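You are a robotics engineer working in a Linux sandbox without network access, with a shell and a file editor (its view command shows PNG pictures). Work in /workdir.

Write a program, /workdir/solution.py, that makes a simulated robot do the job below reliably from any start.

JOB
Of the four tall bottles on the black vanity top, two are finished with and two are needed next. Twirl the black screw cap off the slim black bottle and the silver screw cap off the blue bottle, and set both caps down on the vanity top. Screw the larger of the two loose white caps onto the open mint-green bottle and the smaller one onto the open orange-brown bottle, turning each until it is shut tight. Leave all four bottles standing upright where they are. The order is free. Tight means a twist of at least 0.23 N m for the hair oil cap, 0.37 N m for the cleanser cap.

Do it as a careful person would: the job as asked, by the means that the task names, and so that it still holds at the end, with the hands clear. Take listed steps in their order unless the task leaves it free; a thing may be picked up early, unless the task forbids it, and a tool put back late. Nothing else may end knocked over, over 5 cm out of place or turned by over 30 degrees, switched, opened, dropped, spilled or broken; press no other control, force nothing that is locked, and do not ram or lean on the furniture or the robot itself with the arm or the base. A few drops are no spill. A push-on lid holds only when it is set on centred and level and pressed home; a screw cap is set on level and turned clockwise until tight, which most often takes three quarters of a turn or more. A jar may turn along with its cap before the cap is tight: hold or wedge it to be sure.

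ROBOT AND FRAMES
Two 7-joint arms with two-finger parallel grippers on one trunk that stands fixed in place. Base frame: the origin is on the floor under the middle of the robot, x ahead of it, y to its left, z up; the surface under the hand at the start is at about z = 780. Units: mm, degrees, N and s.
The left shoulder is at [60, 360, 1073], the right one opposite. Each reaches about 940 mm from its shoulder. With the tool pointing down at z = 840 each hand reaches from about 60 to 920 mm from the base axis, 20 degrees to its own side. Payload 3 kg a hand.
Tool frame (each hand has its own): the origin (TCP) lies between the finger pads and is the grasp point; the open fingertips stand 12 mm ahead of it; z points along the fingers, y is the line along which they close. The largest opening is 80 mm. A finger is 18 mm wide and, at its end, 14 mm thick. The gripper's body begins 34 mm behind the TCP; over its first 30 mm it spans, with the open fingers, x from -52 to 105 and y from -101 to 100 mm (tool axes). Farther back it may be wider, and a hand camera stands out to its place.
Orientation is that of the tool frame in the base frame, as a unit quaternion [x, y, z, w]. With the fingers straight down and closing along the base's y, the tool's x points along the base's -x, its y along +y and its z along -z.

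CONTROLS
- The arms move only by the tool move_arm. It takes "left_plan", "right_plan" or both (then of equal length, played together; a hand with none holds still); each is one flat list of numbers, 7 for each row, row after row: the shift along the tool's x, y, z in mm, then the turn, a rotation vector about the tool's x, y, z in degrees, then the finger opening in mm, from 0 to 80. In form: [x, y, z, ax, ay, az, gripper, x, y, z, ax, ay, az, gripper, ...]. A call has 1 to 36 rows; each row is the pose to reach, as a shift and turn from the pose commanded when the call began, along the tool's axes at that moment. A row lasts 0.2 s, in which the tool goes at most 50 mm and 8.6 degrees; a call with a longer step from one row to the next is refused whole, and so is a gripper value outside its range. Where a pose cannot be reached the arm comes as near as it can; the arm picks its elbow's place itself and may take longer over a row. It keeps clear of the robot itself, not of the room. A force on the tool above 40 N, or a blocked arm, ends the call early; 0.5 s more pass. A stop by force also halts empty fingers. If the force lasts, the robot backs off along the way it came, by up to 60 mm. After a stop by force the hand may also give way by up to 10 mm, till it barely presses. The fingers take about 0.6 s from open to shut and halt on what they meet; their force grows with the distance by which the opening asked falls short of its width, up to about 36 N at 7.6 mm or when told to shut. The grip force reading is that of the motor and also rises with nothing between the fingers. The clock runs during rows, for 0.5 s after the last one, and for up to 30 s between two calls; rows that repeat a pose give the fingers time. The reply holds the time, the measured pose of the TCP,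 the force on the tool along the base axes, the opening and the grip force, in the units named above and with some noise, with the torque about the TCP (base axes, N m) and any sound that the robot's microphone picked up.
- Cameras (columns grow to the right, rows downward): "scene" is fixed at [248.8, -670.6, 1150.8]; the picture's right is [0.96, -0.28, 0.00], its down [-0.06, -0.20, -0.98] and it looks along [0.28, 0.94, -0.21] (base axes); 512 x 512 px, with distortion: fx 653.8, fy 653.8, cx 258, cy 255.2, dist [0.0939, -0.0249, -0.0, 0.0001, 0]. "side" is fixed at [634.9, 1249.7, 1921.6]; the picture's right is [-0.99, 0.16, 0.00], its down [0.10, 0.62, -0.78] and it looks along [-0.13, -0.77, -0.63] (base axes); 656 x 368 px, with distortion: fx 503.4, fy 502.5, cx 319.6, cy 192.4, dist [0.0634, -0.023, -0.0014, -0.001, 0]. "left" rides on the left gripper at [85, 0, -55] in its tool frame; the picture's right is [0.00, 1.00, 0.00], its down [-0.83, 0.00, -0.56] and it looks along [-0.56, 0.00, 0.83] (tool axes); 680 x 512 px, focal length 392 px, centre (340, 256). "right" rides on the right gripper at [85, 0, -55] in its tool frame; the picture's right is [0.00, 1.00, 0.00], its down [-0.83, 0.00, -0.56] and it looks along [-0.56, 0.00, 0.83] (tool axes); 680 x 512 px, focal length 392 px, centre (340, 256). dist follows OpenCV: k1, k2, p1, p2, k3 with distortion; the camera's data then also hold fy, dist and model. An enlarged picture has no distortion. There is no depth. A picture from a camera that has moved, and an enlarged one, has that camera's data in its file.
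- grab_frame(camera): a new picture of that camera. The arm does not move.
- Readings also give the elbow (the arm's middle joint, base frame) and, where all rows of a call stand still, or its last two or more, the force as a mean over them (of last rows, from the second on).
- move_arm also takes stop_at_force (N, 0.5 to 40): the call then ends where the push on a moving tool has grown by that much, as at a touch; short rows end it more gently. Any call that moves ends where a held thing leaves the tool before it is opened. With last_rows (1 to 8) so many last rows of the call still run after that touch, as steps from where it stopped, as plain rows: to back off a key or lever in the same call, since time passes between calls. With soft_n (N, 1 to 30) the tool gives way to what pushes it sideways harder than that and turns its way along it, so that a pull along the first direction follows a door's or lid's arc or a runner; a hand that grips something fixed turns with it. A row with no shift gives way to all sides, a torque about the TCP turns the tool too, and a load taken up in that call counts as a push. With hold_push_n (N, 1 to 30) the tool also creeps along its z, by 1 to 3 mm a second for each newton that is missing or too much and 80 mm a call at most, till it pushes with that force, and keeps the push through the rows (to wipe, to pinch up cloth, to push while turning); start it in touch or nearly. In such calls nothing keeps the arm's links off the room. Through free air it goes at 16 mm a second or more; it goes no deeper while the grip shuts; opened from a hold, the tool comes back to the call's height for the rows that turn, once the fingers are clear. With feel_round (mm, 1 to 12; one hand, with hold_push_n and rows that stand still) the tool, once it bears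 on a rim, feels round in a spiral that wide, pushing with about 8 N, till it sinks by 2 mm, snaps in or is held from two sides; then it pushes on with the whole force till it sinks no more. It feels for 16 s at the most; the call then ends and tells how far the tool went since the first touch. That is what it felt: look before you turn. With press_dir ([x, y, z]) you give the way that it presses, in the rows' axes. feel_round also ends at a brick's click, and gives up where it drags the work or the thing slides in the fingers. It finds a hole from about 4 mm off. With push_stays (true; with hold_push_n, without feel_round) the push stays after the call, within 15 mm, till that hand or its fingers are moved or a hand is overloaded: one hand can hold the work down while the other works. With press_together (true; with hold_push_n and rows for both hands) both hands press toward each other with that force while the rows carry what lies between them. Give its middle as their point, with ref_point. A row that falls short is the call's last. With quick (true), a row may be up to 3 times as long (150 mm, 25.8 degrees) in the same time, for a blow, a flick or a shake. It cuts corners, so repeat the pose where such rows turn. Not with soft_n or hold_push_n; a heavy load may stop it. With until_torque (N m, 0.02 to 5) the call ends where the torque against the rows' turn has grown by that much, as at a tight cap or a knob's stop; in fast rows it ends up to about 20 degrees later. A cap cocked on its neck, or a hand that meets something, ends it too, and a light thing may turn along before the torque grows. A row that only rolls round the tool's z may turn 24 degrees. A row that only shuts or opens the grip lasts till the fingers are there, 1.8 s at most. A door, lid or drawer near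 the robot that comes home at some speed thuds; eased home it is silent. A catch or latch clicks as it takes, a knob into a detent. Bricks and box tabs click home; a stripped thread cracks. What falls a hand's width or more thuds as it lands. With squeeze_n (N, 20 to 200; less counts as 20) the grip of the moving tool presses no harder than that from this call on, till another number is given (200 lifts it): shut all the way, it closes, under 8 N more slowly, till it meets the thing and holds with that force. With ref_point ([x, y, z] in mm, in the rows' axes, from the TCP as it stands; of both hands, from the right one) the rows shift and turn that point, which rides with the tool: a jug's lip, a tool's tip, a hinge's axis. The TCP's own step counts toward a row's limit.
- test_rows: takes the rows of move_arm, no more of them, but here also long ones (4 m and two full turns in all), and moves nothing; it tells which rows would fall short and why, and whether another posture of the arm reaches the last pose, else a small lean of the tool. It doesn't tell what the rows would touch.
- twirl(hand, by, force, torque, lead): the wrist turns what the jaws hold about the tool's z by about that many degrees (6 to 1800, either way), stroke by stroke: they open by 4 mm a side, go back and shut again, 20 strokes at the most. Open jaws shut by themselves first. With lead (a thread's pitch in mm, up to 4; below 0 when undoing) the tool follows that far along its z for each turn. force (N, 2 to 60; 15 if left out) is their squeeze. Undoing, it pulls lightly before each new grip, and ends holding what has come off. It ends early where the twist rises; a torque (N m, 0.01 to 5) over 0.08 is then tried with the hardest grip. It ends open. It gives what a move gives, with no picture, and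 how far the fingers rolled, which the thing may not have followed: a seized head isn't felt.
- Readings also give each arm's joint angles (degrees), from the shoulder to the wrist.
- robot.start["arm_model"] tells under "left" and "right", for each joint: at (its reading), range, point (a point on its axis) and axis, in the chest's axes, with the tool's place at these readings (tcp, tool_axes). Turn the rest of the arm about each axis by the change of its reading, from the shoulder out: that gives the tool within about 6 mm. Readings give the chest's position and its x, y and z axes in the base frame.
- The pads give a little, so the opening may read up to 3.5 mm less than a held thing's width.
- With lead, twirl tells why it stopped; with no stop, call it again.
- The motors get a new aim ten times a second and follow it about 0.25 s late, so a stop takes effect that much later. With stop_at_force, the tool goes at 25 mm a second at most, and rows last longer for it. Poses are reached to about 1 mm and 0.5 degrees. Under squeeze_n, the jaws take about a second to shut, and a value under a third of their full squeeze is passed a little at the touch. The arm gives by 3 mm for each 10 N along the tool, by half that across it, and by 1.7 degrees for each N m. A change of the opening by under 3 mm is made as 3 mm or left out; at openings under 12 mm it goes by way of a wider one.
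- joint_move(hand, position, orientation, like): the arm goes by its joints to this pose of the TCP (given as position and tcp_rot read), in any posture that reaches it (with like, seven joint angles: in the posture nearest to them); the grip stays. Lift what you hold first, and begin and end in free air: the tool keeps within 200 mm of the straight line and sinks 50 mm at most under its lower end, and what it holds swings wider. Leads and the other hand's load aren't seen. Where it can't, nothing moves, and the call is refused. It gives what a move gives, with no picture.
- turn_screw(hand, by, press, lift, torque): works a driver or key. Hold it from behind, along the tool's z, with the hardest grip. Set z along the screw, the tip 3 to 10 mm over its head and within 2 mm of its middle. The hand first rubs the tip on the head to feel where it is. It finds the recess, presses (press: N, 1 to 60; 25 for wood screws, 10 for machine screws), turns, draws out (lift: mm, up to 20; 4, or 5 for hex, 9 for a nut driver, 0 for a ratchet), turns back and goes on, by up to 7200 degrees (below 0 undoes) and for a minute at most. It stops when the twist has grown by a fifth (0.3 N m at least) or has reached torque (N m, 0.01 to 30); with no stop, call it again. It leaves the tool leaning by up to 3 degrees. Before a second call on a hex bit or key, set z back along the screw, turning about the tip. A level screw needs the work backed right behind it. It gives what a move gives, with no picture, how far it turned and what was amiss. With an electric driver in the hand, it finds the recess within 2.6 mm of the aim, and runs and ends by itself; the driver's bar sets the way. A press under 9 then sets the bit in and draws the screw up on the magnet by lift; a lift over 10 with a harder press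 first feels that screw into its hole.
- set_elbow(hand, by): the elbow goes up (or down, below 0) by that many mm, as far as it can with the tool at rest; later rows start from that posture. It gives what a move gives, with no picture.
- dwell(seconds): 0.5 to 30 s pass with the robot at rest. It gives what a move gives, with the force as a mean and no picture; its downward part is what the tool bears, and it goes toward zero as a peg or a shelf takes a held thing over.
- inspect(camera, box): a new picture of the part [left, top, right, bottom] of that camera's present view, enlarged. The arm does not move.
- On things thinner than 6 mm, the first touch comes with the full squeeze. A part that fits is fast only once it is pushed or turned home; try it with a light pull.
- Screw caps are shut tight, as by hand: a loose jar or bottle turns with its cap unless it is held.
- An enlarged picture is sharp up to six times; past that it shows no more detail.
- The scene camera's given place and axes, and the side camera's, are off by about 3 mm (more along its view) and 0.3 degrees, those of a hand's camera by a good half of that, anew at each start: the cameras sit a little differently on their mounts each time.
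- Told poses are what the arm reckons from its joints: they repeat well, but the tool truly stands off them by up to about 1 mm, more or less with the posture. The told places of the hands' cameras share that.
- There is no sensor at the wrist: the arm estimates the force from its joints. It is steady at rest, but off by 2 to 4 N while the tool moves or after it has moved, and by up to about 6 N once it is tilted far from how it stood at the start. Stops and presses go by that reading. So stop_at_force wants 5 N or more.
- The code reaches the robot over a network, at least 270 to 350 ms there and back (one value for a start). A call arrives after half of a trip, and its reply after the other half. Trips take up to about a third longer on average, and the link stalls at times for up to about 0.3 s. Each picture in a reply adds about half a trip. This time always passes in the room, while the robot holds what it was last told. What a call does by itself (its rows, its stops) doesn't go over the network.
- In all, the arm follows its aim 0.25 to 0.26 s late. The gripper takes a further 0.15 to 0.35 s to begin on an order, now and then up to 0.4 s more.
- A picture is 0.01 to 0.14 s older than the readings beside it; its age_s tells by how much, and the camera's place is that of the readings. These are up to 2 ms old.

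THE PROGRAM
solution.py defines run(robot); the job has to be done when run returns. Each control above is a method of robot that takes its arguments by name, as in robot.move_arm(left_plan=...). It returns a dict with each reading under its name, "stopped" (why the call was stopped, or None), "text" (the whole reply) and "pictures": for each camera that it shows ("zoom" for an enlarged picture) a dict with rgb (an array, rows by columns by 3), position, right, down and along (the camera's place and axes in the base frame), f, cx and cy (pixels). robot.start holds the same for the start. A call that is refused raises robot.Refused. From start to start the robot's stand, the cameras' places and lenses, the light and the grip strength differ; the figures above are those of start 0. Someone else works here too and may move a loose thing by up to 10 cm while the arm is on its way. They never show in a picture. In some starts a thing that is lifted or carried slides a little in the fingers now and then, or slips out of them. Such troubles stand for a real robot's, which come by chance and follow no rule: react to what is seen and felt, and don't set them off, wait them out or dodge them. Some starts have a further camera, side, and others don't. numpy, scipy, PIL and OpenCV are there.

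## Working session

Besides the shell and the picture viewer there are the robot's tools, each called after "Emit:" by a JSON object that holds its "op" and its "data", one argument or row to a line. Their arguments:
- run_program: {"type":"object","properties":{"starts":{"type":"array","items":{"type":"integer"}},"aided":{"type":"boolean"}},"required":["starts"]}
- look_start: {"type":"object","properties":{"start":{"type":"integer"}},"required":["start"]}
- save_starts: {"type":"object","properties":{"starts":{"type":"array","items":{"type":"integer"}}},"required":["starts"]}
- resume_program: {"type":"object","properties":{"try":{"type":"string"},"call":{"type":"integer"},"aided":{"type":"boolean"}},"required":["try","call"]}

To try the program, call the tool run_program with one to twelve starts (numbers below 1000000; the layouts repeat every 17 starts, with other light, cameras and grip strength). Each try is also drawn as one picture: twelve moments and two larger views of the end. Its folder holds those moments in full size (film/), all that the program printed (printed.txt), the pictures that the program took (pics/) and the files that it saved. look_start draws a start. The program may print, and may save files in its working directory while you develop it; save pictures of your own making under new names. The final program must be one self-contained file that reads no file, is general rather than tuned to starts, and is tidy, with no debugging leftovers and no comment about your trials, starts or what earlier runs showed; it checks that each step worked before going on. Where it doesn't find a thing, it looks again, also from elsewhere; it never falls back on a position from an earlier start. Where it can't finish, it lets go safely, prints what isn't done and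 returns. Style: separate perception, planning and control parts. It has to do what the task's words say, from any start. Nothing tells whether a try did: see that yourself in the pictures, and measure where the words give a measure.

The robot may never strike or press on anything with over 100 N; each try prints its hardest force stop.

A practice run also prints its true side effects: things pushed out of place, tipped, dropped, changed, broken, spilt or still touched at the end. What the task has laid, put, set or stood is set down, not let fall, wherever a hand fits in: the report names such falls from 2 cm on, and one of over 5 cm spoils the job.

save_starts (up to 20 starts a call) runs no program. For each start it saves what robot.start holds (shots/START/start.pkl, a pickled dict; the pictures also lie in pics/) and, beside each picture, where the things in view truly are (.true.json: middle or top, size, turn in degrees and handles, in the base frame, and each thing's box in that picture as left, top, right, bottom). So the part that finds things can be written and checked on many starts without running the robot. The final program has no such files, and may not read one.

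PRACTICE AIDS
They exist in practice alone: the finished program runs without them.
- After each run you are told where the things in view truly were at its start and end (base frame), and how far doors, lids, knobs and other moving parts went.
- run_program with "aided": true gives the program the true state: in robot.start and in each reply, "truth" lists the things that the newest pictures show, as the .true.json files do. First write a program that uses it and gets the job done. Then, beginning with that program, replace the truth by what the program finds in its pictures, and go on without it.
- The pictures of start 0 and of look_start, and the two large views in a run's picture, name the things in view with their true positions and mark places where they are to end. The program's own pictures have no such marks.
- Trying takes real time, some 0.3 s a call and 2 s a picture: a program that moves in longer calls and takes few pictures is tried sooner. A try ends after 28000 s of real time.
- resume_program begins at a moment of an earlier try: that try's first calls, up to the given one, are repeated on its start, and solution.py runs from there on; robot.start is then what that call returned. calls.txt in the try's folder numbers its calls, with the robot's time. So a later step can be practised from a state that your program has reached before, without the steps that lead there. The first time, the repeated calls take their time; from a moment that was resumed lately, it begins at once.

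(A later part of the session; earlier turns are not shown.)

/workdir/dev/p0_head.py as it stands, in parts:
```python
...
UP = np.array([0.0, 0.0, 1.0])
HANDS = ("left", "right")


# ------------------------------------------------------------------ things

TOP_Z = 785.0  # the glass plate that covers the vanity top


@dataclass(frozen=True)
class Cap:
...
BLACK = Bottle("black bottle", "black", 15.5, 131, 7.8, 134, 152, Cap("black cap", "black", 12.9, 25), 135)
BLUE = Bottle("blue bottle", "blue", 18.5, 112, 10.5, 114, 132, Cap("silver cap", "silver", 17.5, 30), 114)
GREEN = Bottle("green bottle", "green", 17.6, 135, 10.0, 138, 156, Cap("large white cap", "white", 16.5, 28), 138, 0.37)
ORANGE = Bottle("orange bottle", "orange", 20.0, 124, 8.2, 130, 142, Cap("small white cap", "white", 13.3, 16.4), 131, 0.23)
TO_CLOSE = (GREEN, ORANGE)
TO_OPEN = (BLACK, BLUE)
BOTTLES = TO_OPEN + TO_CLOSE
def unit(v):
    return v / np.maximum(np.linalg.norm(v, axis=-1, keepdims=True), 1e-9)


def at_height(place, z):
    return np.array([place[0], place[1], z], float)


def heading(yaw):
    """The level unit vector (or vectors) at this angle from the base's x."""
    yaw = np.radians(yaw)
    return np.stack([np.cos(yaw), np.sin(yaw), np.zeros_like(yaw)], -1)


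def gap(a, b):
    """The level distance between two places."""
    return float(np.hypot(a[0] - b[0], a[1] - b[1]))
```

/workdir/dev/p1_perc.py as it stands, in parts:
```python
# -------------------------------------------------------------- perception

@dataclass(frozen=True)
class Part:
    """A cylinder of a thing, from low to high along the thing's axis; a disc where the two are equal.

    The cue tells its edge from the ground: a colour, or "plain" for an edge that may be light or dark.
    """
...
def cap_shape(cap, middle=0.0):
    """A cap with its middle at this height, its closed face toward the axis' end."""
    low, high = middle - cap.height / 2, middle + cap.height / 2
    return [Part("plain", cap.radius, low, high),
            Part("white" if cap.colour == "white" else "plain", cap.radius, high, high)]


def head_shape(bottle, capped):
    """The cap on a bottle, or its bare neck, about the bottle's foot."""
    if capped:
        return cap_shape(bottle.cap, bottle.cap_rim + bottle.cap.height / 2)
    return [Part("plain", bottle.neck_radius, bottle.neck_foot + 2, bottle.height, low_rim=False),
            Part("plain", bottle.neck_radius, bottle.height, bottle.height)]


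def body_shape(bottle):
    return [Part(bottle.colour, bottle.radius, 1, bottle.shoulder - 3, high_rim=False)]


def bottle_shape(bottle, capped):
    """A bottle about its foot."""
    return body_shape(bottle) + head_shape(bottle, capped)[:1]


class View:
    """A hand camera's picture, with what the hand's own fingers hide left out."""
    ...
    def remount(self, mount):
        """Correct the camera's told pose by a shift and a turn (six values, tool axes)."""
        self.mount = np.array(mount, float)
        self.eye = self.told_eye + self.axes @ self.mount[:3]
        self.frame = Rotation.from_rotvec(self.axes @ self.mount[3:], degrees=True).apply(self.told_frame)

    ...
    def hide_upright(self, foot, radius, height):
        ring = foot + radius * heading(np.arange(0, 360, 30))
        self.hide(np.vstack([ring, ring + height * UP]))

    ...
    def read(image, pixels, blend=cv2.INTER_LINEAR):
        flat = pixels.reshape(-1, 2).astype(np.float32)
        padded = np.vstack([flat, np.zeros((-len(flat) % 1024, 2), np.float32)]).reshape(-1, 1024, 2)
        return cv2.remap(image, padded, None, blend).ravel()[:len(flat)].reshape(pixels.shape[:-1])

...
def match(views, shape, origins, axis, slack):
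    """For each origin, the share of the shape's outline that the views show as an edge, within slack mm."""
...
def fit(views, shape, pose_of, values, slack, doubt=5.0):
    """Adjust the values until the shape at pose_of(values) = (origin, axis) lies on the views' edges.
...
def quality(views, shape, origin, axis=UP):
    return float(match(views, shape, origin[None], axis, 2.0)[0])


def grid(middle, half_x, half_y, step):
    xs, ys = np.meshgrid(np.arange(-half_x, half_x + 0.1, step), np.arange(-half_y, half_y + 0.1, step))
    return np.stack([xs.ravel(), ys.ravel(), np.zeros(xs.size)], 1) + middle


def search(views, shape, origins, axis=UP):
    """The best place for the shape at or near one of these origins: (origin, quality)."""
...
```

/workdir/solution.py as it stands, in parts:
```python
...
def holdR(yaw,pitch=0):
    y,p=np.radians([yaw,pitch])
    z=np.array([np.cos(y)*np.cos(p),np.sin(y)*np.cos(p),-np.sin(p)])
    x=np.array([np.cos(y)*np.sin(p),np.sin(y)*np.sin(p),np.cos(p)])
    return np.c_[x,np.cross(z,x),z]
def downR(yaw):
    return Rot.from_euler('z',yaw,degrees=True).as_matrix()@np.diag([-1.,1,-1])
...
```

```bash
cd /workdir/dev; cat > p1b_perc.py <<'E'
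@dataclass(frozen=True)
class Lie:
    """A cap's middle, and the direction of its closed face from there."""
    middle: np.ndarray
    axis: np.ndarray


def locate(views, shape, expected, axis=UP):
    """Where a thing is that was last seen at this place, or None where the views don't show it."""
    for half in (4, 132):
        origin, score = search(views, shape, grid(expected, half, half, 4), axis)
        log("locate", half, origin, score)  #D
        if score > (SURE if half == 4 else SEEN):
            return origin
    return None


def is_capped(views, bottle, foot):
    capped, bare = (quality(views, head_shape(bottle, state), foot) for state in (True, False))
    log("is_capped", bottle.name, capped, bare)  #D
    return capped > bare


def fit_mount(views, shape, origin, shift_doubt, turn_doubt):
    """A standing thing's place and the camera's mount, from one hand's views of it at several yaws."""
    def pose_of(values):
        for view in views:
            view.remount(values[2:])
        return at_height(values, origin[2]), UP

    values = np.r_[origin[:2], views[0].mount]
    doubt = [10] * 2 + [shift_doubt] * 3 + [turn_doubt] * 3
    values = fit(views, shape, pose_of, values, 2 + 2 * shift_doubt, doubt)
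    origin, _ = pose_of(values)
    return origin, values[2:], min(quality([view], shape, origin) for view in views)


def lie_in_hand(view, cap, expected):
    """How a cap lies between the pads (tool axes), or None where the picture doesn't show it."""
    def in_tool(values):
        return np.array(values[:3]), np.array([np.sin(np.radians(values[3])), 0, -np.cos(np.radians(values[3]))])

    def pose_of(values):
        middle, axis = in_tool(values)
        return view.tcp + view.axes @ middle, view.axes @ axis

    shape = cap_shape(cap)
    middles = expected.middle + grid(0, 12, 12, 1.5)[:, [0, 2, 1]]
    tilts = np.degrees(np.arctan2(expected.axis[0], -expected.axis[2])) + np.arange(-48, 49, 6)
    scores = [match([view], shape, view.tcp + middles @ view.axes.T, pose_of([0, 0, 0, tilt])[1], 1.5) for tilt in tilts]
    tilt, middle = np.unravel_index(np.argmax(scores), np.shape(scores))
    values = fit([view], shape, pose_of, [*middles[middle], tilts[tilt]], 1.5)
    values = fit([view], shape, pose_of, values, 0.8)
    score = quality([view], shape, *pose_of(values))
    log("in_hand", cap.name, values, score, truth_in_hand(view, cap))  #D
    return Lie(*in_tool(values)) if score > SEEN else None


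def cap_on_neck(view, bottle, foot):
    """How far a cap stands above its shut height and how far it leans, or None where it isn't seen."""
    def pose_of(values):
        return foot + values[:3] + (bottle.cap_rim + bottle.cap.height / 2) * UP, unit(np.r_[np.radians(values[3:]), 1])

    shape = cap_shape(bottle.cap)
    rises = np.arange(-2, 16.0)
    origins = pose_of(np.zeros(5))[0] + rises[:, None] * UP
    values = [0, 0, rises[np.argmax(match([view], shape, origins, UP, 1.5))], 0, 0]
    values = fit([view], shape, pose_of, values, 2.0, [1, 1, 5, 5, 5])
    score = quality([view], shape, *pose_of(values))
    log("on_neck", bottle.name, values, score, truth_of(bottle.cap))  #D
    return (values[2], np.hypot(*values[3:])) if score > SEEN else None


class Scene:
    """What is known of the vanity top."""

    def __init__(self):
        self.feet = {}
        self.capped = {bottle: bottle in TO_OPEN for bottle in BOTTLES}
        self.lies = {}
        self.row_middle, self.facing = None, 0.0

    def loose_caps(self):
        return [bottle.cap for bottle in BOTTLES if not self.capped[bottle]]

    def height(self, bottle):
        return bottle.cap_rim + bottle.cap.height if self.capped[bottle] else bottle.height

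    def in_row_axes(self, places):
        """How far places are behind the row of bottles, and how far to the left of its middle."""
        return ((places - self.row_middle) @ heading(self.facing + turn) for turn in (0, 90))

    def read_bottles(self, views):
        """Find the bottles in views from above; returns those that were not found."""
        missing = []
        for bottle in BOTTLES:
            shape = bottle_shape(bottle, self.capped[bottle])
            foot = locate(views, shape, self.feet[bottle]) if bottle in self.feet else None
            if foot is None:
                foot, score = search(views, shape, grid(at_height(WORK_MIDDLE, TOP_Z), *WORK_HALF, 5))
                log("global", bottle.name, foot, score)  #D
                if score < SEEN:
                    missing.append(bottle)
                    continue
            self.feet[bottle] = foot
            log("bottle", bottle.name, error_of(bottle, foot))  #D
            if self.row_middle is not None:
                self.capped[bottle] = is_capped(views, bottle, foot)
        if self.row_middle is None and not missing:
            feet = np.array(list(self.feet.values()))
            self.row_middle = feet.mean(0)
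            along = np.linalg.svd(feet - self.row_middle)[2][0]
            self.facing = float(np.degrees(np.arctan(-along[0] / along[1])))
        return missing

    def hide_bottles(self, views):
        for view in views:
            for bottle, foot in self.feet.items():
                view.hide_upright(foot, bottle.radius + 2, self.height(bottle) + 2)

    def read_cap(self, views, cap):
        """Find a loose cap in views whose bottles are hidden; tells whether it was found."""
        shape = cap_shape(cap)
        known = self.lies.get(cap)
        middle = locate(views, shape, known.middle) if known else None
        if middle is None:
            origins = grid(at_height(WORK_MIDDLE, TOP_Z + cap.height / 2), *WORK_HALF, 4)
            behind, _ = self.in_row_axes(origins)
            middle, score = search(views, shape, origins[behind < ROOM_BEHIND])
            log("global", cap.name, middle, score)  #D
            if score < SEEN:
                return False
        self.lies[cap] = Lie(middle, UP)
        log("cap", cap.name, error_of(cap, middle))  #D
        return True


E
cat > p2_plan.py <<'E'
# ---------------------------------------------------------------- planning

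FINGER_REACH = 12.0  # the fingertips stand this far ahead of the TCP
BODY_BEHIND = 34.0
CAMERA_OUT = 105.0
FLANGE_OUT = 52.0
LEANS = (0, -20, 30, 45)  # below 0 the camera's side goes down


def from_above(yaw, lean=0.0):
    """Tool axes with the fingers down and, at yaw 0, the camera toward the robot."""
    return Rotation.from_euler("ZY", [yaw, 180 + lean], degrees=True).as_matrix()


def from_front(yaw):
    """Tool axes with the fingers level along this yaw and the camera on top."""
    return from_above(yaw + 180, 90)


def hand_boxes(opening):
    """The hand as boxes in the tool's axes: (lowest corner, highest corner) for each."""
    half = opening / 2
    return np.array([[(-9, -half - 15, -10), (9, half + 15, FINGER_REACH)],
                     [(-11, -half - 30, -BODY_BEHIND), (11, half + 30, -10)],
                     [(-FLANGE_OUT, -101, -130), (FLANGE_OUT, 101, -BODY_BEHIND)],
                     [(0, -30, -110), (CAMERA_OUT, 30, -BODY_BEHIND)],
                     [(-FLANGE_OUT, -70, -260), (70, 70, -130)]], float)


def lowest_point(axes, opening):
    """How far the hand reaches below its TCP."""
    return float(-(hand_boxes(opening) * axes[2]).min(1).sum(1).min())


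def column(foot, radius, height):
    """Points on the wall of an upright cylinder."""
    ring = at_height(foot, TOP_Z) + radius * heading(np.arange(0, 360, 22.5))
    return np.vstack([ring + rise * UP for rise in np.linspace(0, height, int(height / 10) + 2)])


def cap_column(cap, lie):
    if abs(lie.axis[2]) > 0.9:
        return column(lie.middle, cap.radius, cap.height)
    return column(lie.middle, np.hypot(cap.radius, cap.height / 2), 2 * cap.radius)


def obstacles(scene, but):
    """Points on all the known things but one, and on the bound of the room behind the bottles."""
    points = [column(foot, bottle.radius, scene.height(bottle)) for bottle, foot in scene.feet.items() if bottle != but]
    points += [cap_column(cap, lie) for cap, lie in scene.lies.items() if cap != but]
    wall = scene.row_middle + ROOM_BEHIND * heading(scene.facing)
    points += [wall + aside * heading(scene.facing + 90) + np.arange(0, 400, 25)[:, None] * UP
               for aside in np.arange(-500, 501, 25)]
    return np.vstack(points)


def clearance(place, axes, opening, points):
    local = ((points - place) @ axes)[:, None]
    boxes = hand_boxes(opening)
    return float(np.linalg.norm(np.maximum(np.maximum(boxes[:, 0] - local, local - boxes[:, 1]), 0), axis=2).min())


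def grip_depth(cap):
    """How far below a standing cap's top the TCP takes it, with the fingertips short of its rim."""
    return min(8.0, cap.height - FINGER_REACH - 2)


def pick_opening(cap):
    return 2 * cap.radius + 24


def turning_height(bottle):
    """The height of the TCP that grips the shut cap."""
    return TOP_Z + bottle.cap_rim + bottle.cap.height - grip_depth(bottle.cap)


def holding_height(bottle):
    """The height of the holding hand: its flange over the top, its camera under the turning hand."""
    under_hand = turning_height(bottle) + BODY_BEHIND - CAMERA_OUT - 10
    return float(np.clip(under_hand, TOP_Z + FLANGE_OUT + 8, TOP_Z + 75))


def lane_clearance(scene, bottle, yaw, points):
    """The room left to a hand that comes up to a bottle along this yaw."""
    place = at_height(scene.feet[bottle], holding_height(bottle))
    return min(clearance(place - back * heading(yaw), from_front(yaw), 80, points) for back in (0, 50, 100))


def plan_hold(scene, bottle):
    """The yaw along which a hand comes up to a bottle."""
    points = obstacles(scene, bottle)
    for turn in sorted(range(-45, 46, 5), key=abs):
        if lane_clearance(scene, bottle, scene.facing + turn, points) > 4:
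            return scene.facing + turn
    raise Setback(f"there is no room to hold the {bottle.name}")


def free_yaws(scene, outward):
    """The yaws that a hand's wrist allows, those facing the row first."""
    return [scene.facing - outward * turn for turn in sorted(range(-60, 211, 15), key=abs)]


def plan_pick(scene, cap, outward):
    """The TCP's place, the yaw and the lean for taking a loose cap; upright wherever there is room."""
    lie = scene.lies[cap]
    points = obstacles(scene, cap)
    opening = pick_opening(cap)
    for lean in LEANS:
        height = TOP_Z + max(cap.height - grip_depth(cap), lowest_point(from_above(0, lean), opening) + 2)
        place = at_height(lie.middle, height)
        for margin in (12, 5):
            for yaw in free_yaws(scene, outward):
                if clearance(place, from_above(yaw, lean), opening, points) > margin:
                    return place, yaw, lean
    raise Setback(f"there is no room to take the {cap.name}")


def plan_set_down(scene, bottle, held, outward, to_hold):
    """The TCP's place and axes that stand a held cap in front of its bottle, out of the way to those still to hold."""
    cap = bottle.cap
    lean = float(np.clip(np.degrees(np.arctan2(held.axis[0], -held.axis[2])), min(LEANS), max(LEANS)))
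    points = obstacles(scene, cap)
    _, own = scene.in_row_axes(scene.feet[bottle])
    for shift in sorted(range(-200, 201, 10), key=abs):
        spot = scene.row_middle - 88 * heading(scene.facing) + (own + shift) * heading(scene.facing + 90)
        taken = column(spot, cap.radius, cap.height)
        if abs(own + shift) > 260 or any(lane_clearance(scene, other, scene.facing, taken) < 6 for other in to_hold):
            continue
        if clearance(at_height(spot, TOP_Z + 14), from_above(scene.facing), 70, points) < 8:
            continue
        for yaw in free_yaws(scene, outward):
            axes = from_above(yaw, lean)
            upness = abs((axes @ held.axis)[2])
            rise = upness * cap.height / 2 + np.sqrt(max(1 - upness ** 2, 0)) * cap.radius
            place = at_height(spot, TOP_Z + rise) - axes @ held.middle
            if clearance(place, axes, pick_opening(cap), points) > 8:
                return place, axes
    raise Setback(f"there is no room to set down the {cap.name}")


E
cat > p3_ctrl.py <<'E'
# ----------------------------------------------------------------- control

WRIST_MIDDLE = -45.0  # the middle of the last joint's range
TRAVEL_Z = 1005.0  # a hand pointing down, and a cap in it, pass over the bottles at this height
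STAND_BY = (520.0, 320.0, 1130.0)  # the left hand's; the right one's is its mirror image


def turn_matrix(rotation_vector):
    return Rotation.from_rotvec(rotation_vector, degrees=True).as_matrix()


def turn_vector(matrix):
    return Rotation.from_matrix(matrix).as_rotvec(degrees=True)


class Arm:
    """One arm, with its gripper and its camera."""

    def __init__(self, robot, side, readings):
        self.robot, self.side, self.readings = robot, side, readings
        self.outward = 1 if side == "left" else -1
        self.mount = np.zeros(6)
        self.width = 80.0
        self.level = False

    def reading(self, name):
        return np.array(self.readings[f"{self.side}_{name}"], float)

    @property
    def place(self):
        return self.reading("position")

    @property
    def axes(self):
        return Rotation.from_quat(self.reading("tcp_rot")).as_matrix()

    @property
    def opening(self):
        return float(self.reading("opening"))

    def grips(self, radius):
        """Whether the shut jaws rest on a thing of this radius."""
        return self.width == 0 and -4.5 < self.opening - 2 * radius < 2

    def call(self, control, **arguments):
        reply = getattr(self.robot, control)(**arguments)
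        self.readings.update({name: value for name, value in reply.items() if name.startswith(HANDS)})
        log_call(self, control, arguments, reply)  #D
        return reply

    def look(self):
        picture = self.call("grab_frame", camera=self.side)["pictures"][self.side]
        return View(picture, self.place, self.axes, self.opening, self.mount)

    def play(self, rows, **options):
        """Run rows of shift and turn at the present opening; returns why they were stopped, or None."""
        plan = [float(value) for row in rows for value in (*row, self.width)]
        return self.call("move_arm", **{f"{self.side}_plan": plan}, **options)["stopped"]

    def path(self, place, axes, step):
        """Poses on the straight way to this one; the wrist rolls the way round that its range allows."""
        start, start_axes = self.place, self.axes
        turn = start_axes.T @ axes
        _, _, sine, cosine = Rotation.from_matrix(turn).as_quat()
        roll = np.degrees(2 * np.arctan2(sine, cosine))
        roll += 360 * np.round((self.outward * (self.reading("joint angles")[6] - WRIST_MIDDLE) - roll) / 360)
        swing = turn_vector(turn @ turn_matrix(-roll * UP))
        count = int(max(np.linalg.norm(place - start) / step, np.hypot(np.linalg.norm(swing), roll) / 7.5)) + 1
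        return [(start + share * (place - start), start_axes @ turn_matrix(share * swing) @ turn_matrix(share * roll * UP))
                for share in np.arange(1, count + 1) / count]

    def move(self, place, axes=None, step=35.0, **options):
        """Go straight toward a pose; returns why the arm was stopped, or None."""
        poses = self.path(np.array(place, float), self.axes if axes is None else axes, step)
        for leg in np.array_split(np.arange(len(poses)), (len(poses) + 21) // 22):
            start, start_axes = self.place, self.axes
            rows = [(*((poses[i][0] - start) @ start_axes), *turn_vector(start_axes.T @ poses[i][1])) for i in leg]
            stopped = self.play(rows, **options)
            if stopped:
                return stopped
        return None

    def go(self, place, axes=None, step=35.0):
        """Go straight to a pose, which has to be reached."""
        axes = self.axes if axes is None else axes
        stopped = self.move(place, axes, step)
        if stopped:
            raise Setback(f"the {self.side} arm was stopped: {stopped}")
        if np.linalg.norm(self.place - place) > 4 or np.linalg.norm(turn_vector(self.axes.T @ axes)) > 3:
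            raise Setback(f"the {self.side} arm did not reach its pose")

    def lower(self, height, force=6.0):
        """Go down slowly to this height, or until something is touched; tells whether something was."""
        return self.move(at_height(self.place, height), step=3.0, stop_at_force=force) is not None

    def rise(self):
        """Go straight up to the travel height, gently at first."""
        height = TRAVEL_Z + lowest_point(self.axes, 80) - FINGER_REACH
        if self.place[2] < height - 45:
            self.go(self.place + 30 * UP, step=10.0)
        if self.place[2] < height - 5:
            self.go(at_height(self.place, height), step=25.0)

    def open(self, width):
        self.width = float(width)
        self.play([np.zeros(6)])

    def shut(self):
        self.width = 0.0
        self.play([np.zeros(6)] * 4, squeeze_n=200)

    def twirl(self, by, **options):
        reply = self.call("twirl", hand=self.side, by=by, **options)
        self.width = 0.0 if self.reading("grasp_force") > 5 else self.opening
        return reply

    def twist(self):
        """The torque on the tool about the upright, at rest."""
        self.call("dwell", seconds=0.5)
        return float(self.reading("wrist_torque")[2])

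    def stand_by(self, level):
        """Wait high on the arm's own side, with the fingers level or pointing down."""
        place = np.array(STAND_BY) * (1, self.outward, 1)
        postures = {False: from_above(0), True: from_front(45 * self.outward)}
        if np.linalg.norm(self.place - place) > 5:
            self.go(place, postures[self.level])
        if level != self.level:
            swung = turn_matrix(self.outward * 90 * unit(np.array([1.0, 0, -1]))) @ from_above(0)
            self.go(place, turn_matrix(self.outward * 22 * UP) @ swung)
            self.level = level
            self.go(place, postures[level])


E
cat > p4_job.py <<'E'
# --------------------------------------------------------------------- job

TRIES = 5
LOOKOUTS = ((470, 150, 0), (380, 220, 0), (560, 130, -50), (520, 300, 35))  # the left hand's x, y and yaw
APPROACH = ((150, 130), (100, 0), (45, 0), (0, 0))  # the holding hand's stops: short of the bottle, and above
SIGHT_GAP = 45.0  # a bottle's top shows past the fingers and a held cap from this far over it
PITCH = 3.0


class Job:
    """The steps of the job. The right hand caps while the left one holds; to uncap they change roles."""

    def __init__(self, robot):
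        readings = dict(robot.start)
        self.left, self.right = (Arm(robot, side, readings) for side in HANDS)
        self.top, self.holder = self.right, self.left
        self.scene = Scene()
        self.done = set()
        self.calibrated = set()
        self.carried = None  # the bottle whose cap the top hand carries
        self.held = None  # how that cap lies in the hand
        self.lane = None  # the holder's yaw while it is near a bottle

    # looking

    def survey(self):
        """Find all things with both hands' cameras, from further places as long as one is missing."""
        arms, views = (self.left, self.right), []
        for arm in arms:
            if arm.level:
                arm.stand_by(level=False)
        for x, y, yaw in LOOKOUTS:
            for arm in sorted(arms, key=lambda a: abs(a.place[1])):
                arm.go((x, arm.outward * y, STAND_BY[2]), from_above(arm.outward * yaw))
            views = [arm.look() for arm in arms]
            missing = self.scene.read_bottles(views)
            if self.scene.row_middle is not None:
                self.scene.hide_bottles(views)
                missing += [cap for cap in self.scene.loose_caps() if not self.scene.read_cap(views, cap)]
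            if not missing:
                break
        for thing in missing:
            self.scene.feet.pop(thing, None)
            self.scene.lies.pop(thing, None)
        for bottle in BOTTLES:
            if self.scene.capped[bottle]:
                self.scene.lies.pop(bottle.cap, None)
        return missing

    def foot(self, bottle):
        if bottle not in self.scene.feet or self.scene.row_middle is None:
            raise Setback(f"the {bottle.name} is not seen standing in its row")
        return self.scene.feet[bottle]

    def calibrate(self, arm, other):
        """Measure how the arm's camera sits on its mount, by circling the green bottle."""
        other.stand_by(level=False)
        foot, views = self.foot(GREEN), []
        for rise, turn in ((150, 0), (50, -30), (50, 80), (50, 180)):
            arm.go(foot + (self.scene.height(GREEN) + rise) * UP, from_above(self.scene.facing - arm.outward * turn))
            views.append(arm.look())
        arm.go(at_height(foot, STAND_BY[2]) - 60 * heading(self.scene.facing), from_above(0))
        shape = body_shape(GREEN) + head_shape(GREEN, self.scene.capped[GREEN])
        foot, mount, score = fit_mount(views, shape, foot, 1.5, 0.06)
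        log("calibrate", arm.side, mount, score, error_of(GREEN, foot))  #D
        if score < SEEN:
            raise Setback(f"the {arm.side} camera could not be calibrated")
        arm.mount, self.scene.feet[GREEN] = mount, foot
        self.calibrated.add(arm)

    def sight(self, bottle):
        """The held bottle's foot as the top hand reckons it, and that hand's last view."""
        top, scene = self.top, self.scene
        cap, foot = bottle.cap, self.foot(bottle)
        hang = cap.height - grip_depth(cap) if self.carried else 0
        views = []
        for turn in (30, 150):
            top.go(foot + (scene.height(bottle) + SIGHT_GAP + hang) * UP, from_above(scene.facing - top.outward * turn))
            views.append(top.look())
        if self.carried:
            self.check_carried(views[-1])
            for view in views:
                view.hide_upright(view.tcp + view.axes @ self.held.middle - cap.height / 2 * UP, cap.radius + 1, cap.height)
        shape = head_shape(bottle, scene.capped[bottle])
        near, _ = search(views, shape, grid(foot, 4, 4, 2))
        foot, mount, score = fit_mount(views, shape, near, 0.4, 0.02)
        log("sight", bottle.name, near, foot, self.holder.place, mount - top.mount, score, error_of(bottle, foot))  #D
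        if score < SEEN or gap(foot, self.holder.place) > 6:
            raise Setback(f"the top of the {bottle.name} is not seen over the holding hand")
        return foot

    # holding a bottle

    def hold(self, bottle):
        """Come up to a bottle from the front, looking at every stop, and grip it."""
        holder, scene = self.holder, self.scene
        holder.width = 80.0
        shape = bottle_shape(bottle, scene.capped[bottle])
        yaw = plan_hold(scene, bottle)
        for stop, (back, rise) in enumerate(APPROACH):
            foot = self.foot(bottle)
            place = at_height(foot, holding_height(bottle) + rise) - back * heading(yaw)
            if stop == 0:
                holder.move(self.round_the_front(place), from_front(yaw / 2 + 22 * holder.outward))
            holder.go(place, from_front(yaw), step=35.0 if stop == 0 else 18.0)
            self.lane = yaw
            seen = locate([holder.look()], shape, foot)
            log("hold", bottle.name, stop, error_of(bottle, seen))  #D
            if seen is None or gap(seen, foot) > 8:
                raise Setback(f"the {bottle.name} is no longer where it was")
            scene.feet[bottle] = seen
        holder.go(at_height(scene.feet[bottle], holding_height(bottle)))
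        holder.shut()
        if not holder.grips(bottle.radius):
            raise Setback(f"the {bottle.name} is not in the grip")
        scene.feet[bottle] = at_height(holder.place, TOP_Z)

    def round_the_front(self, place):
        """A place halfway between this one and the holder's stand-by, short of the top hand."""
        halfway = (place + np.array(STAND_BY) * (1, self.holder.outward, 1)) / 2
        return np.array([max(place[0] + 25, 440), halfway[1], halfway[2]])

    def let_go(self):
        """Open the holding hand and take it away."""
        holder = self.holder
        if self.lane is not None:
            holder.open(80)
            back, rise = APPROACH[0]
            if holder.place[2] < TOP_Z + rise:
                holder.go(holder.place - APPROACH[1][0] * heading(self.lane), step=18.0)
                holder.go(holder.place - (back - APPROACH[1][0]) * heading(self.lane) + rise * UP)
            holder.move(self.round_the_front(holder.place), from_front(self.lane / 2 + 22 * holder.outward))
            self.lane = None
        holder.stand_by(holder.level)

    # carrying a cap

    def check_carried(self, view):
        """Make sure that the cap is still in the hand, and note how it lies there now."""
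        cap = self.carried.cap
        if not self.top.grips(cap.radius):
            raise Setback(f"the {cap.name} is no longer in the grip")
        self.held = lie_in_hand(view, cap, self.held) or self.held

    def pick(self, bottle):
        """Take a loose cap and lift it; tells whether it is held upright."""
        top, scene, cap = self.top, self.scene, bottle.cap
        if cap not in scene.lies:
            raise Setback(f"the {cap.name} is not seen")
        top.width = pick_opening(cap)
        for _ in range(3):
            place, yaw, lean = plan_pick(scene, cap, top.outward)
            top.rise()
            top.go(at_height(place, TRAVEL_Z + 15), from_above(yaw, lean))
            for height in (TRAVEL_Z + 15, TOP_Z + 140, place[2] + 45, place[2]):
                before = scene.lies[cap].middle
                place = at_height(before, place[2])
                if height > place[2]:
                    top.go(at_height(place, height))
                elif top.move(place, step=5.0, stop_at_force=8):
                    raise Setback(f"the fingers met something on the way to the {cap.name}")
                view = top.look()
                scene.hide_bottles([view])
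                if not scene.read_cap([view], cap):
                    raise Setback(f"the {cap.name} is no longer where it was")
                if gap(before, scene.lies[cap].middle) > 6:
                    break
            else:
                break
        else:
            raise Setback(f"the {cap.name} does not stay in one place")
        top.shut()
        if not top.grips(cap.radius):
            top.open(pick_opening(cap))
            raise Setback(f"the {cap.name} is not in the grip")
        lie = scene.lies.pop(cap)
        self.carried = bottle
        self.held = Lie((at_height(top.place, lie.middle[2]) - top.place) @ top.axes, lie.axis @ top.axes)
        self.check_carried(top.look())
        top.rise()
        return lean == 0

    def set_down(self):
        """Stand the carried cap on the vanity top, and see that it stands there."""
        top, scene, bottle = self.top, self.scene, self.carried
        cap = bottle.cap
        to_hold = [other for other in scene.feet if other not in self.done and other != bottle]
        top.rise()
        place, axes = plan_set_down(scene, bottle, self.held, top.outward, to_hold)
        top.go(at_height(place, top.place[2]), axes, step=25.0)
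        top.go(place + 25 * UP, step=25.0)
        self.check_carried(top.look())
        touched = top.lower(TOP_Z + lowest_point(axes, 80) - 2)
        if not top.grips(cap.radius):
            raise Setback(f"the {cap.name} is no longer in the grip")
        middle = top.place + top.axes @ self.held.middle
        log("set_down", cap.name, touched, top.place, place, truth_of(cap))  #D
        if not touched or top.place[2] > place[2] + 12:
            raise Setback(f"the {cap.name} did not meet the vanity top")
        top.open(pick_opening(cap))
        self.carried = None
        scene.lies[cap] = Lie(at_height(middle, TOP_Z + cap.height / 2), UP)
        top.rise()
        view = top.look()
        scene.hide_bottles([view])
        if not scene.read_cap([view], cap):
            raise Setback(f"the {cap.name} is not seen where it was set down")

    # turning a cap

    def straddle(self, bottle, foot):
        """Bring the open fingers round the cap on a bottle."""
        top = self.top
        top.width = pick_opening(bottle.cap)
        axes = from_above(self.scene.facing - top.outward * 150)
        top.go(at_height(foot, turning_height(bottle) + 26), axes)
        if top.move(at_height(foot, turning_height(bottle)), step=5.0, stop_at_force=8):
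            raise Setback(f"the fingers met something on the way to the {bottle.cap.name}")

    def seat(self, bottle, foot):
        """Lower the carried cap, level, onto the neck until it rests on the thread."""
        top, cap, held = self.top, bottle.cap, self.held
        lean = np.degrees(np.arctan2(held.axis[0], -held.axis[2]))
        rim = held.middle - cap.height / 2 * held.axis
        slid = abs(lean) > 2 or abs(rim[0]) > 1
        if abs(lean) > 12 or abs(rim[0]) > 6:
            raise Setback(f"the {cap.name} has slid in the fingers")
        axes = from_above(self.scene.facing - top.outward * 150, lean if slid else 0)
        hang = axes @ (rim * (slid, 0, 1))
        mouth = foot + bottle.height * UP
        travel = bottle.height - bottle.cap_rim

        def depth():
            return mouth[2] - (top.place + hang)[2]

        top.go(mouth + 5 * UP - hang, axes, step=15.0)
        top.lower(mouth[2] - travel - hang[2])
        log("seat", cap.name, slid, lean, rim, depth(), top.reading("ft_force"))  #D
        if depth() < travel / 2 and top.grips(cap.radius):
            top.play([np.zeros(6)] * 5, hold_push_n=8, feel_round=4)
            log("felt", depth(), top.place - (mouth - hang))  #D
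        if depth() < travel / 2 or not top.grips(cap.radius):
            raise Setback(f"the {cap.name} did not go onto the neck")
        self.carried = None
        self.scene.capped[bottle] = True
        if slid:
            top.open(pick_opening(cap))
            top.go(at_height(top.place + hang, turning_height(bottle) + travel - depth()),
                   from_above(self.scene.facing - top.outward * 150), step=5.0)

    def tighten(self, bottle):
        """Turn the cap home, then measure the twist that it bears."""
        top, holder = self.top, self.holder
        aim = bottle.twist + 0.12
        reply = top.twirl(720, force=20, lead=PITCH, torque=aim)
        if "twist" not in (reply["stopped"] or ""):
            raise Setback(f"the {bottle.cap.name} did not come tight")
        for _ in range(4):
            top.shut()
            if not top.grips(bottle.cap.radius):
                raise Setback(f"the {bottle.cap.name} is not in the grip")
            top.play([(0, 0, 0, 0, 0, 0.75 * row) for row in range(1, 21)], until_torque=aim)
            loaded = np.array([top.twist(), holder.reading("wrist_torque")[2]])
            top.open(2 * bottle.cap.radius + 10)
            borne = np.abs(loaded - [top.twist(), holder.reading("wrist_torque")[2]])
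            log("proof", bottle.name, borne)  #D
            if borne.mean() > bottle.twist + 0.06:
                return
        raise Setback(f"the {bottle.cap.name} does not bear the twist asked for")

    def unscrew(self, bottle):
        """Twirl the straddled cap off and lift it."""
        top, cap = self.top, bottle.cap
        top.twirl(-1080, force=40, lead=-PITCH, torque=1.0)
        if not top.grips(cap.radius):
            raise Setback(f"the {cap.name} did not come off")
        if top.move(top.place + 25 * UP, step=5.0, stop_at_force=10) and top.grips(cap.radius):
            raise Setback(f"the {cap.name} still holds on its thread")
        self.carried = bottle
        self.held = Lie(np.array([0, 0, cap.height / 2 - grip_depth(cap)]), -UP)
        self.scene.capped[bottle] = False
        top.rise()
        self.check_carried(top.look())

    # the four parts of the job

    def take_roles(self, top, holder):
        for arm, other in ((holder, top), (top, holder)):
            if arm not in self.calibrated:
                self.calibrate(arm, other)
        if top.level:
            top.stand_by(level=False)
        elif abs(top.place[1] - holder.outward * STAND_BY[1]) < 330:
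            top.stand_by(level=False)
        self.top, self.holder = top, holder
        holder.stand_by(level=True)

    def close_bottle(self, bottle):
        self.take_roles(self.right, self.left)
        top, scene = self.top, self.scene
        foot = self.foot(bottle)
        if not scene.capped[bottle] and not self.pick(bottle):
            self.set_down()
            if not self.pick(bottle):
                raise Setback(f"the {bottle.cap.name} cannot be taken upright")
        top.go(at_height(foot, TRAVEL_Z), from_above(scene.facing), step=25.0)
        self.hold(bottle)
        foot = self.sight(bottle)
        if self.carried:
            self.seat(bottle, foot)
        else:
            self.straddle(bottle, foot)
        self.tighten(bottle)
        top.open(pick_opening(bottle.cap))
        top.rise()
        stands = cap_on_neck(self.holder.look(), bottle, self.foot(bottle))
        if stands is None or stands[0] > 3 or stands[1] > 5:
            self.straddle(bottle, foot)
            self.unscrew(bottle)
            raise Setback(f"the {bottle.cap.name} did not sit level and home")
        top.go(top.place, from_above(scene.facing))
        self.let_go()

    def open_bottle(self, bottle):
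        self.take_roles(self.left, self.right)
        top, scene = self.top, self.scene
        if scene.capped[bottle]:
            top.width = pick_opening(bottle.cap)
            top.go(at_height(self.foot(bottle), TRAVEL_Z + 40), from_above(scene.facing))
            self.hold(bottle)
            self.straddle(bottle, self.sight(bottle))
            self.unscrew(bottle)
            top.go(top.place, from_above(scene.facing))
            self.let_go()
        else:
            self.pick(bottle)
        self.set_down()

    def clear_hands(self):
        """Leave whatever the hands are at, setting a carried cap down."""
        top = self.top
        if self.carried and not top.grips(self.carried.cap.radius):
            self.carried = None
        if not self.carried and top.opening < 45:
            top.open(56)
        if not top.level:
            top.rise()
        if self.lane is not None:
            top.go(top.place, from_above(self.scene.facing))
        if self.holder.level:
            self.let_go()
        if self.carried:
            self.set_down()

    def recover(self):
        """Clear the hands and find all things anew."""
        for _ in range(3):
            try:
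                self.clear_hands()
                return self.survey()
            except (Setback, self.top.robot.Refused) as setback:
                print(f"While clearing the hands: {setback}.")
        return []

    def do(self):
        """Do the four parts, each with a few tries; returns what is left undone."""
        self.recover()
        for bottle in TO_CLOSE + TO_OPEN:
            for _ in range(TRIES):
                try:
                    (self.close_bottle if bottle in TO_CLOSE else self.open_bottle)(bottle)
                    self.done.add(bottle)
                    break
                except (Setback, self.top.robot.Refused) as setback:
                    print(f"Looking again: {setback}.")
                    self.recover()
        missing = self.recover()
        for arm in (self.left, self.right):
            arm.stand_by(level=False)
        undone = [f"the {thing.name} is not seen standing on the vanity top" for thing in missing]
        for bottle in BOTTLES:
            if bottle not in self.done or self.scene.capped[bottle] != (bottle in TO_CLOSE):
                undone.append(f"the {bottle.name} is not {'shut tight' if bottle in TO_CLOSE else 'uncapped'}")
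        return undone


def run(robot):
    undone = Job(robot).do()
    print(f"Not done: {'; '.join(undone)}." if undone else "Done: two bottles uncapped, two shut tight.")
E
cat > pD.py <<'E'
# practice-only logging
import json, time
np.set_printoptions(precision=2, suppress=True, linewidth=250)
_NM = {BLACK: 'styling gel', BLUE: 'toner', GREEN: 'cleanser', ORANGE: 'hair oil'}
_NAME = {**{b: n + ' bottle' for b, n in _NM.items()}, **{b.cap: n + ' cap' for b, n in _NM.items()}}
_W = {}; _F = {'log': open('log.txt', 'w'), 'lab': open('labels.jsonl', 'w'), 'n': 0, 'carry': set()}
def log(*a):
    print('  ', *[round(float(x), 2) if isinstance(x, (float, np.floating)) else x for x in a], file=_F['log'], flush=True)
def truth_of(t):
    w = _W.get(_NAME[t]); return w and (w['centre'], w['tilt'])
def error_of(t, p):
    w = _W.get(_NAME[t]); return None if w is None or p is None else (p - w['centre'])[:2]
def truth_in_hand(view, cap):
    w = _W.get(_NAME[cap]); return w and ((np.array(w['centre']) - view.tcp) @ view.axes, w['tilt'])
def log_call(arm, control, arguments, reply):
    import sys
    _F['n'] += 1
    names = []; f = sys._getframe(1)
    while f and len(names) < 8: names.append(f.f_code.co_name); f = f.f_back
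    where = [n for n in names if n not in ('call', 'play', 'move', 'go', 'look', '<listcomp>')][:2]
    truth = [t for t in reply.get('truth', []) if t['name'] in _NAME.values()]
    if control == 'grab_frame':
        for t in truth:
            o = _W.get(t['name'])
            if o and np.linalg.norm(np.subtract(o['centre'], t['centre'])) > 3 and ('bottle' in t['name'] or max(o['centre'][2], t['centre'][2]) < 805):
                print('MOVED', _F['n'], t['name'], o['centre'], t['centre'], t['tilt']); log('MOVED', t['name'], o['centre'], t['centre'], t['tilt'])
            _W[t['name']] = t
        _F['lab'].write(json.dumps({'cam': arm.side, 'tag': where[0], 'n': _F['n'], 'truth': list(_W.values()), 'mount': arm.mount.tolist(),
            'pose': {h: [arm.readings[h + '_position'], arm.readings[h + '_tcp_rot'], arm.readings[h + '_opening']] for h in HANDS}}) + '\n'); _F['lab'].flush()
        print('#', _F['n'], where, 'look', arm.side, file=_F['log']); return
    print('#', _F['n'], where, control, arm.side, {k: v for k, v in arguments.items() if 'plan' not in k and k != 'hand'}, reply.get('stopped') or '', arm.place.round(1), 'o', arm.opening, arm.reading('grasp_force'),
          'F', arm.reading('ft_force').round(0), 'Tz', arm.reading('wrist_torque')[2], 'q', arm.reading('joint angles')[3:].round(), 't', reply.get('clock'), file=_F['log'], flush=True)
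    if control == 'twirl' or 'feel_round' in arguments:
        log(' | '.join(l for l in reply['text'].split('\n') if not l.startswith(('left_', 'right_', 'chest', 'clock', 'left j', 'right j'))))
E
python3 - <<'E'
s=open('/workdir/dev/p0_head.py').read()
s=s.replace('''HANDS = ("left", "right")

''','''HANDS = ("left", "right")


class Setback(Exception):
    """A step did not work out, so the job has to look again."""

''',1)
s=s.replace('''TOP_Z = 785.0  # the glass plate that covers the vanity top
''','''TOP_Z = 785.0  # the glass plate that covers the vanity top
WORK_MIDDLE, WORK_HALF = (590.0, 0.0), (240.0, 460.0)  # the part of the top that both arms reach
ROOM_BEHIND = 175.0  # farther behind the row of bottles stand the mirror and other things
''')
open('/workdir/dev/p0_head.py','w').write(s)
s=open('/workdir/dev/p1_perc.py').read()
s=s.replace('''perception

@dataclass''','''perception

SEEN = 0.5  # a thing counts as seen when this share of its outline shows
SURE = 0.6  # from this share on it is not sought elsewhere


@dataclass''',1)
open('/workdir/dev/p1_perc.py','w').write(s)
E
cat > build.py <<'E'
import sys,re
src=''.join(open('/workdir/dev/'+f).read() for f in ['p0_head.py','p1_perc.py','p1b_perc.py','p2_plan.py','p3_ctrl.py','p4_job.py'])
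if 'final' in sys.argv: src=''.join(l for l in src.splitlines(True) if not l.rstrip().endswith('#D'))
else: src+='\n\n'+open('/workdir/dev/pD.py').read()+''.join('\n'+open('/workdir/dev/'+f).read() for f in sys.argv[1:] if f.endswith('.py'))
compile(src,'solution.py','exec')
open('/workdir/solution.py','w').write(src); print(len(src.splitlines()),'lines')
E
python3 build.py; cd /tmp; python3 - <<'E'
exec(open('/workdir/solution.py').read())
import sys; sys.path.insert(0,'/workdir/dev'); import base
print(from_above(30)-base.downR(30), from_front(20)-base.holdR(20))
for l in LEANS: print(l, lowest_point(from_above(0,l),50))
for b in BOTTLES: print(b.name, turning_height(b), holding_height(b))
a=np.array([np.sin(.2),0,-np.cos(.2)]); print(from_above(40,np.degrees(.2))@a, from_above(40,-np.degrees(.2))@a)
E
```

```text
1177 lines
[[ 0.  0.  0.]
 [ 0.  0.  0.]
 [-0.  0.  0.]] [[ 0. -0. -0.]
 [ 0.  0. -0.]
 [-0. -0. -0.]]
0 12.000000000000002
-20 14.35449273936192
30 14.892304845413266
45 14.849242404917497
black bottle 937.0 856.0
blue bottle 921.0 845.0
green bottle 943.0 860.0
orange bottle 930.0 849.0
[0. 0. 1.] [-0.3  -0.25  0.92]
```

Emit:
{"op": "run_program", "data": {
  "starts": [5],
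  "aided": true
}}

```text
start 5: the program ran to its end; ended at 1038 s after 543 calls; force stops 1, the hardest at 40 N; side effects: argan oil/cap on the floor; cleanser/cap on the floor; cleanser/cap was dropped, not set down; argan oil/cap was dropped, not set down; dark jar/cap was dropped, not set down; picture: runs/007_start5/film.png
truly, at the start (base frame, mm): styling gel bottle middle [622.0, 193.0, 861.0], turned -88.0 degrees; toner bottle middle [625.0, 63.0, 851.0], turned -88.0 degrees; cleanser bottle middle [629.0, -67.0, 863.0], turned -88.0 degrees; hair oil bottle middle [633.0, -197.0, 856.0], turned -88.0 degrees; styling gel cap middle [622.0, 193.0, 932.0], turned -88.0 degrees; toner cap middle [625.0, 63.0, 914.0], turned -88.0 degrees; powder brush middle [859.0, 372.0, 1232.0], turned -88.0 degrees; buffing brush middle [834.0, 403.0, 1224.0], turned -88.0 degrees; lily hair clip middle [850.0, -543.0, 1042.0], turned -131.0 degrees; potted succulent middle [833.0, -375.0, 880.0], turned -88.0 degrees; brush holder middle [870.0, 407.0, 1183.0], turned -88.0 degrees; liner brush middle [833.0, 440.0, 1223.0], turned -88.0 degrees; claw clip jaw middle [887.0, -499.0, 1020.0], turned to -0.0 degrees (shut 0.0, open 38.0); blush brush middle [883.0, 393.0, 1228.0], turned -88.0 degrees; claw clip middle [889.0, -487.0, 997.0], turned -131.0 degrees; trinket box lid middle [871.0, 393.0, 1029.0], turned to -0.0 degrees (shut 0.0, open 95.0)
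truly, at the end (base frame, mm): styling gel bottle middle [622.0, 193.0, 861.0], turned -88.0 degrees; toner bottle middle [625.0, 64.0, 851.0], turned -88.0 degrees; cleanser bottle middle [629.0, -66.0, 863.0], turned -89.0 degrees; hair oil bottle middle [633.0, -197.0, 856.0], turned -88.0 degrees; buffing brush middle [834.0, 403.0, 1224.0], turned -88.0 degrees; liner brush middle [833.0, 440.0, 1223.0], turned -88.0 degrees; brow pencil cap middle [861.0, 434.0, 1063.0], turned -88.0 degrees; brush holder middle [870.0, 407.0, 1183.0], turned -88.0 degrees; powder brush middle [859.0, 372.0, 1232.0], turned -88.0 degrees; trinket box lid middle [871.0, 393.0, 1029.0], turned to -0.0 degrees (shut 0.0, open 95.0); dahlia hair clip middle [480.0, -499.0, 796.0], turned -131.0 degrees; lip gloss cap middle [879.0, 443.0, 1069.0], turned -88.0 degrees; trinket box middle [871.0, 393.0, 996.0], turned -88.0 degrees; blush brush middle [883.0, 393.0, 1228.0], turned -88.0 degrees; serum cap middle [837.0, 370.0, 906.0], turned -88.0 degrees; brow brush middle [882.0, 443.0, 1224.0], turned -88.0 degrees
truly, parts that move: claw clip jaw turns from 0 (shut) to 38 (open) degrees: -0 at the start, -0 to -0 on the way, -0 at the end; trinket box lid turns from 0 (shut) to 95 (open) degrees: -0 at the start, -0 to -0 on the way, -0 at the end; mirror dimmer key slides from 0 (shut) to 2 (open) mm: -0 at the start, -0 to -0 on the way, -0 at the end; mirror power key slides from 0 (shut) to 2 (open) mm: -0 at the start, -0 to -0 on the way, -0 at the end; mirror colour key slides from 0 (shut) to 2 (open) mm: -0 at the start, -0 to -0 on the way, -0 at the end; end vanity drawer slides from 0 (shut) to 281 (open) mm: 0 at the start, 0 to 0 on the way, 0 at the end; wide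 vanity drawer slides from 0 (shut) to 281 (open) mm: 24 at the start, 24 to 24 on the way, 24 at the end; contour palette lid turns from 0 (shut) to 130 (open) degrees: -0 at the start, -0 to -0 on the way, -0 at the end
d: stopped in row 9 (right hand): the force on the tool passed its limit at 40 N (the readings are from after the stop); the commanded pose is now the measured one.
While clearing the hands: the small white cap did not meet the vanity top.
While clearing the hands: the small white cap did not meet the vanity top.
Looking again: the small white cap is not seen.
While clearing the hands: the small white cap did not meet the vanity top.
While clearing the hands: the right arm did not reach its pose.
While clearing the hands: the right arm did not reach its pose.
Looking again: the small white cap is not seen.
MOVED 256 hair oil cap [549.0, -196.0, 802.0] [548.0, -197.0, 798.0] 29
While clearing the hands: the small white cap did not meet the vanity top.
While clearing the hands: the small white cap did not meet the vanity top.
While clearing the hands: the small white cap did not meet the vanity top.
Looking again: the small white cap is not seen.
While clearing the hands: the small white cap did not meet the vanity top.
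While clearing the hands: the small white cap did not meet the vanity top.
While clearing the hands: the small white cap did not meet the vanity top.
Looking again: the small white cap is no longer in the grip.
Looking again: the black cap did not meet the vanity top.
While clearing the hands: the black cap did not meet the vanity top.
While clearing the hands: the black cap did not meet the vanity top.
While clearing the hands: the black cap did not meet the vanity top.
Looking again: the black cap is not seen.
While clearing the hands: the black cap did not meet the vanity top.
While clearing the hands: the black cap did not meet the vanity top.
While clearing the hands: the black cap did not meet the vanity top.
Looking again: the black cap is not seen.
While clearing the hands: the black cap did not meet the vanity top.
While clearing the hands: the black cap did not meet the vanity top.
While clearing the hands: the black cap did not meet the vanity top.
Looking again: the black cap is not seen.
While clearing the hands: the black cap did not meet the vanity top.
While clearing the hands: the black cap did not meet the vanity top.
While clearing the hands: the black cap did not meet the vanity top.
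Looking again: the black cap is no longer in the grip.
Looking again: the fingers met something on the way to the silver cap.
Not done: the black bottle is not uncapped; the green bottle is not shut tight; the orange bottle is not shut tight.
```

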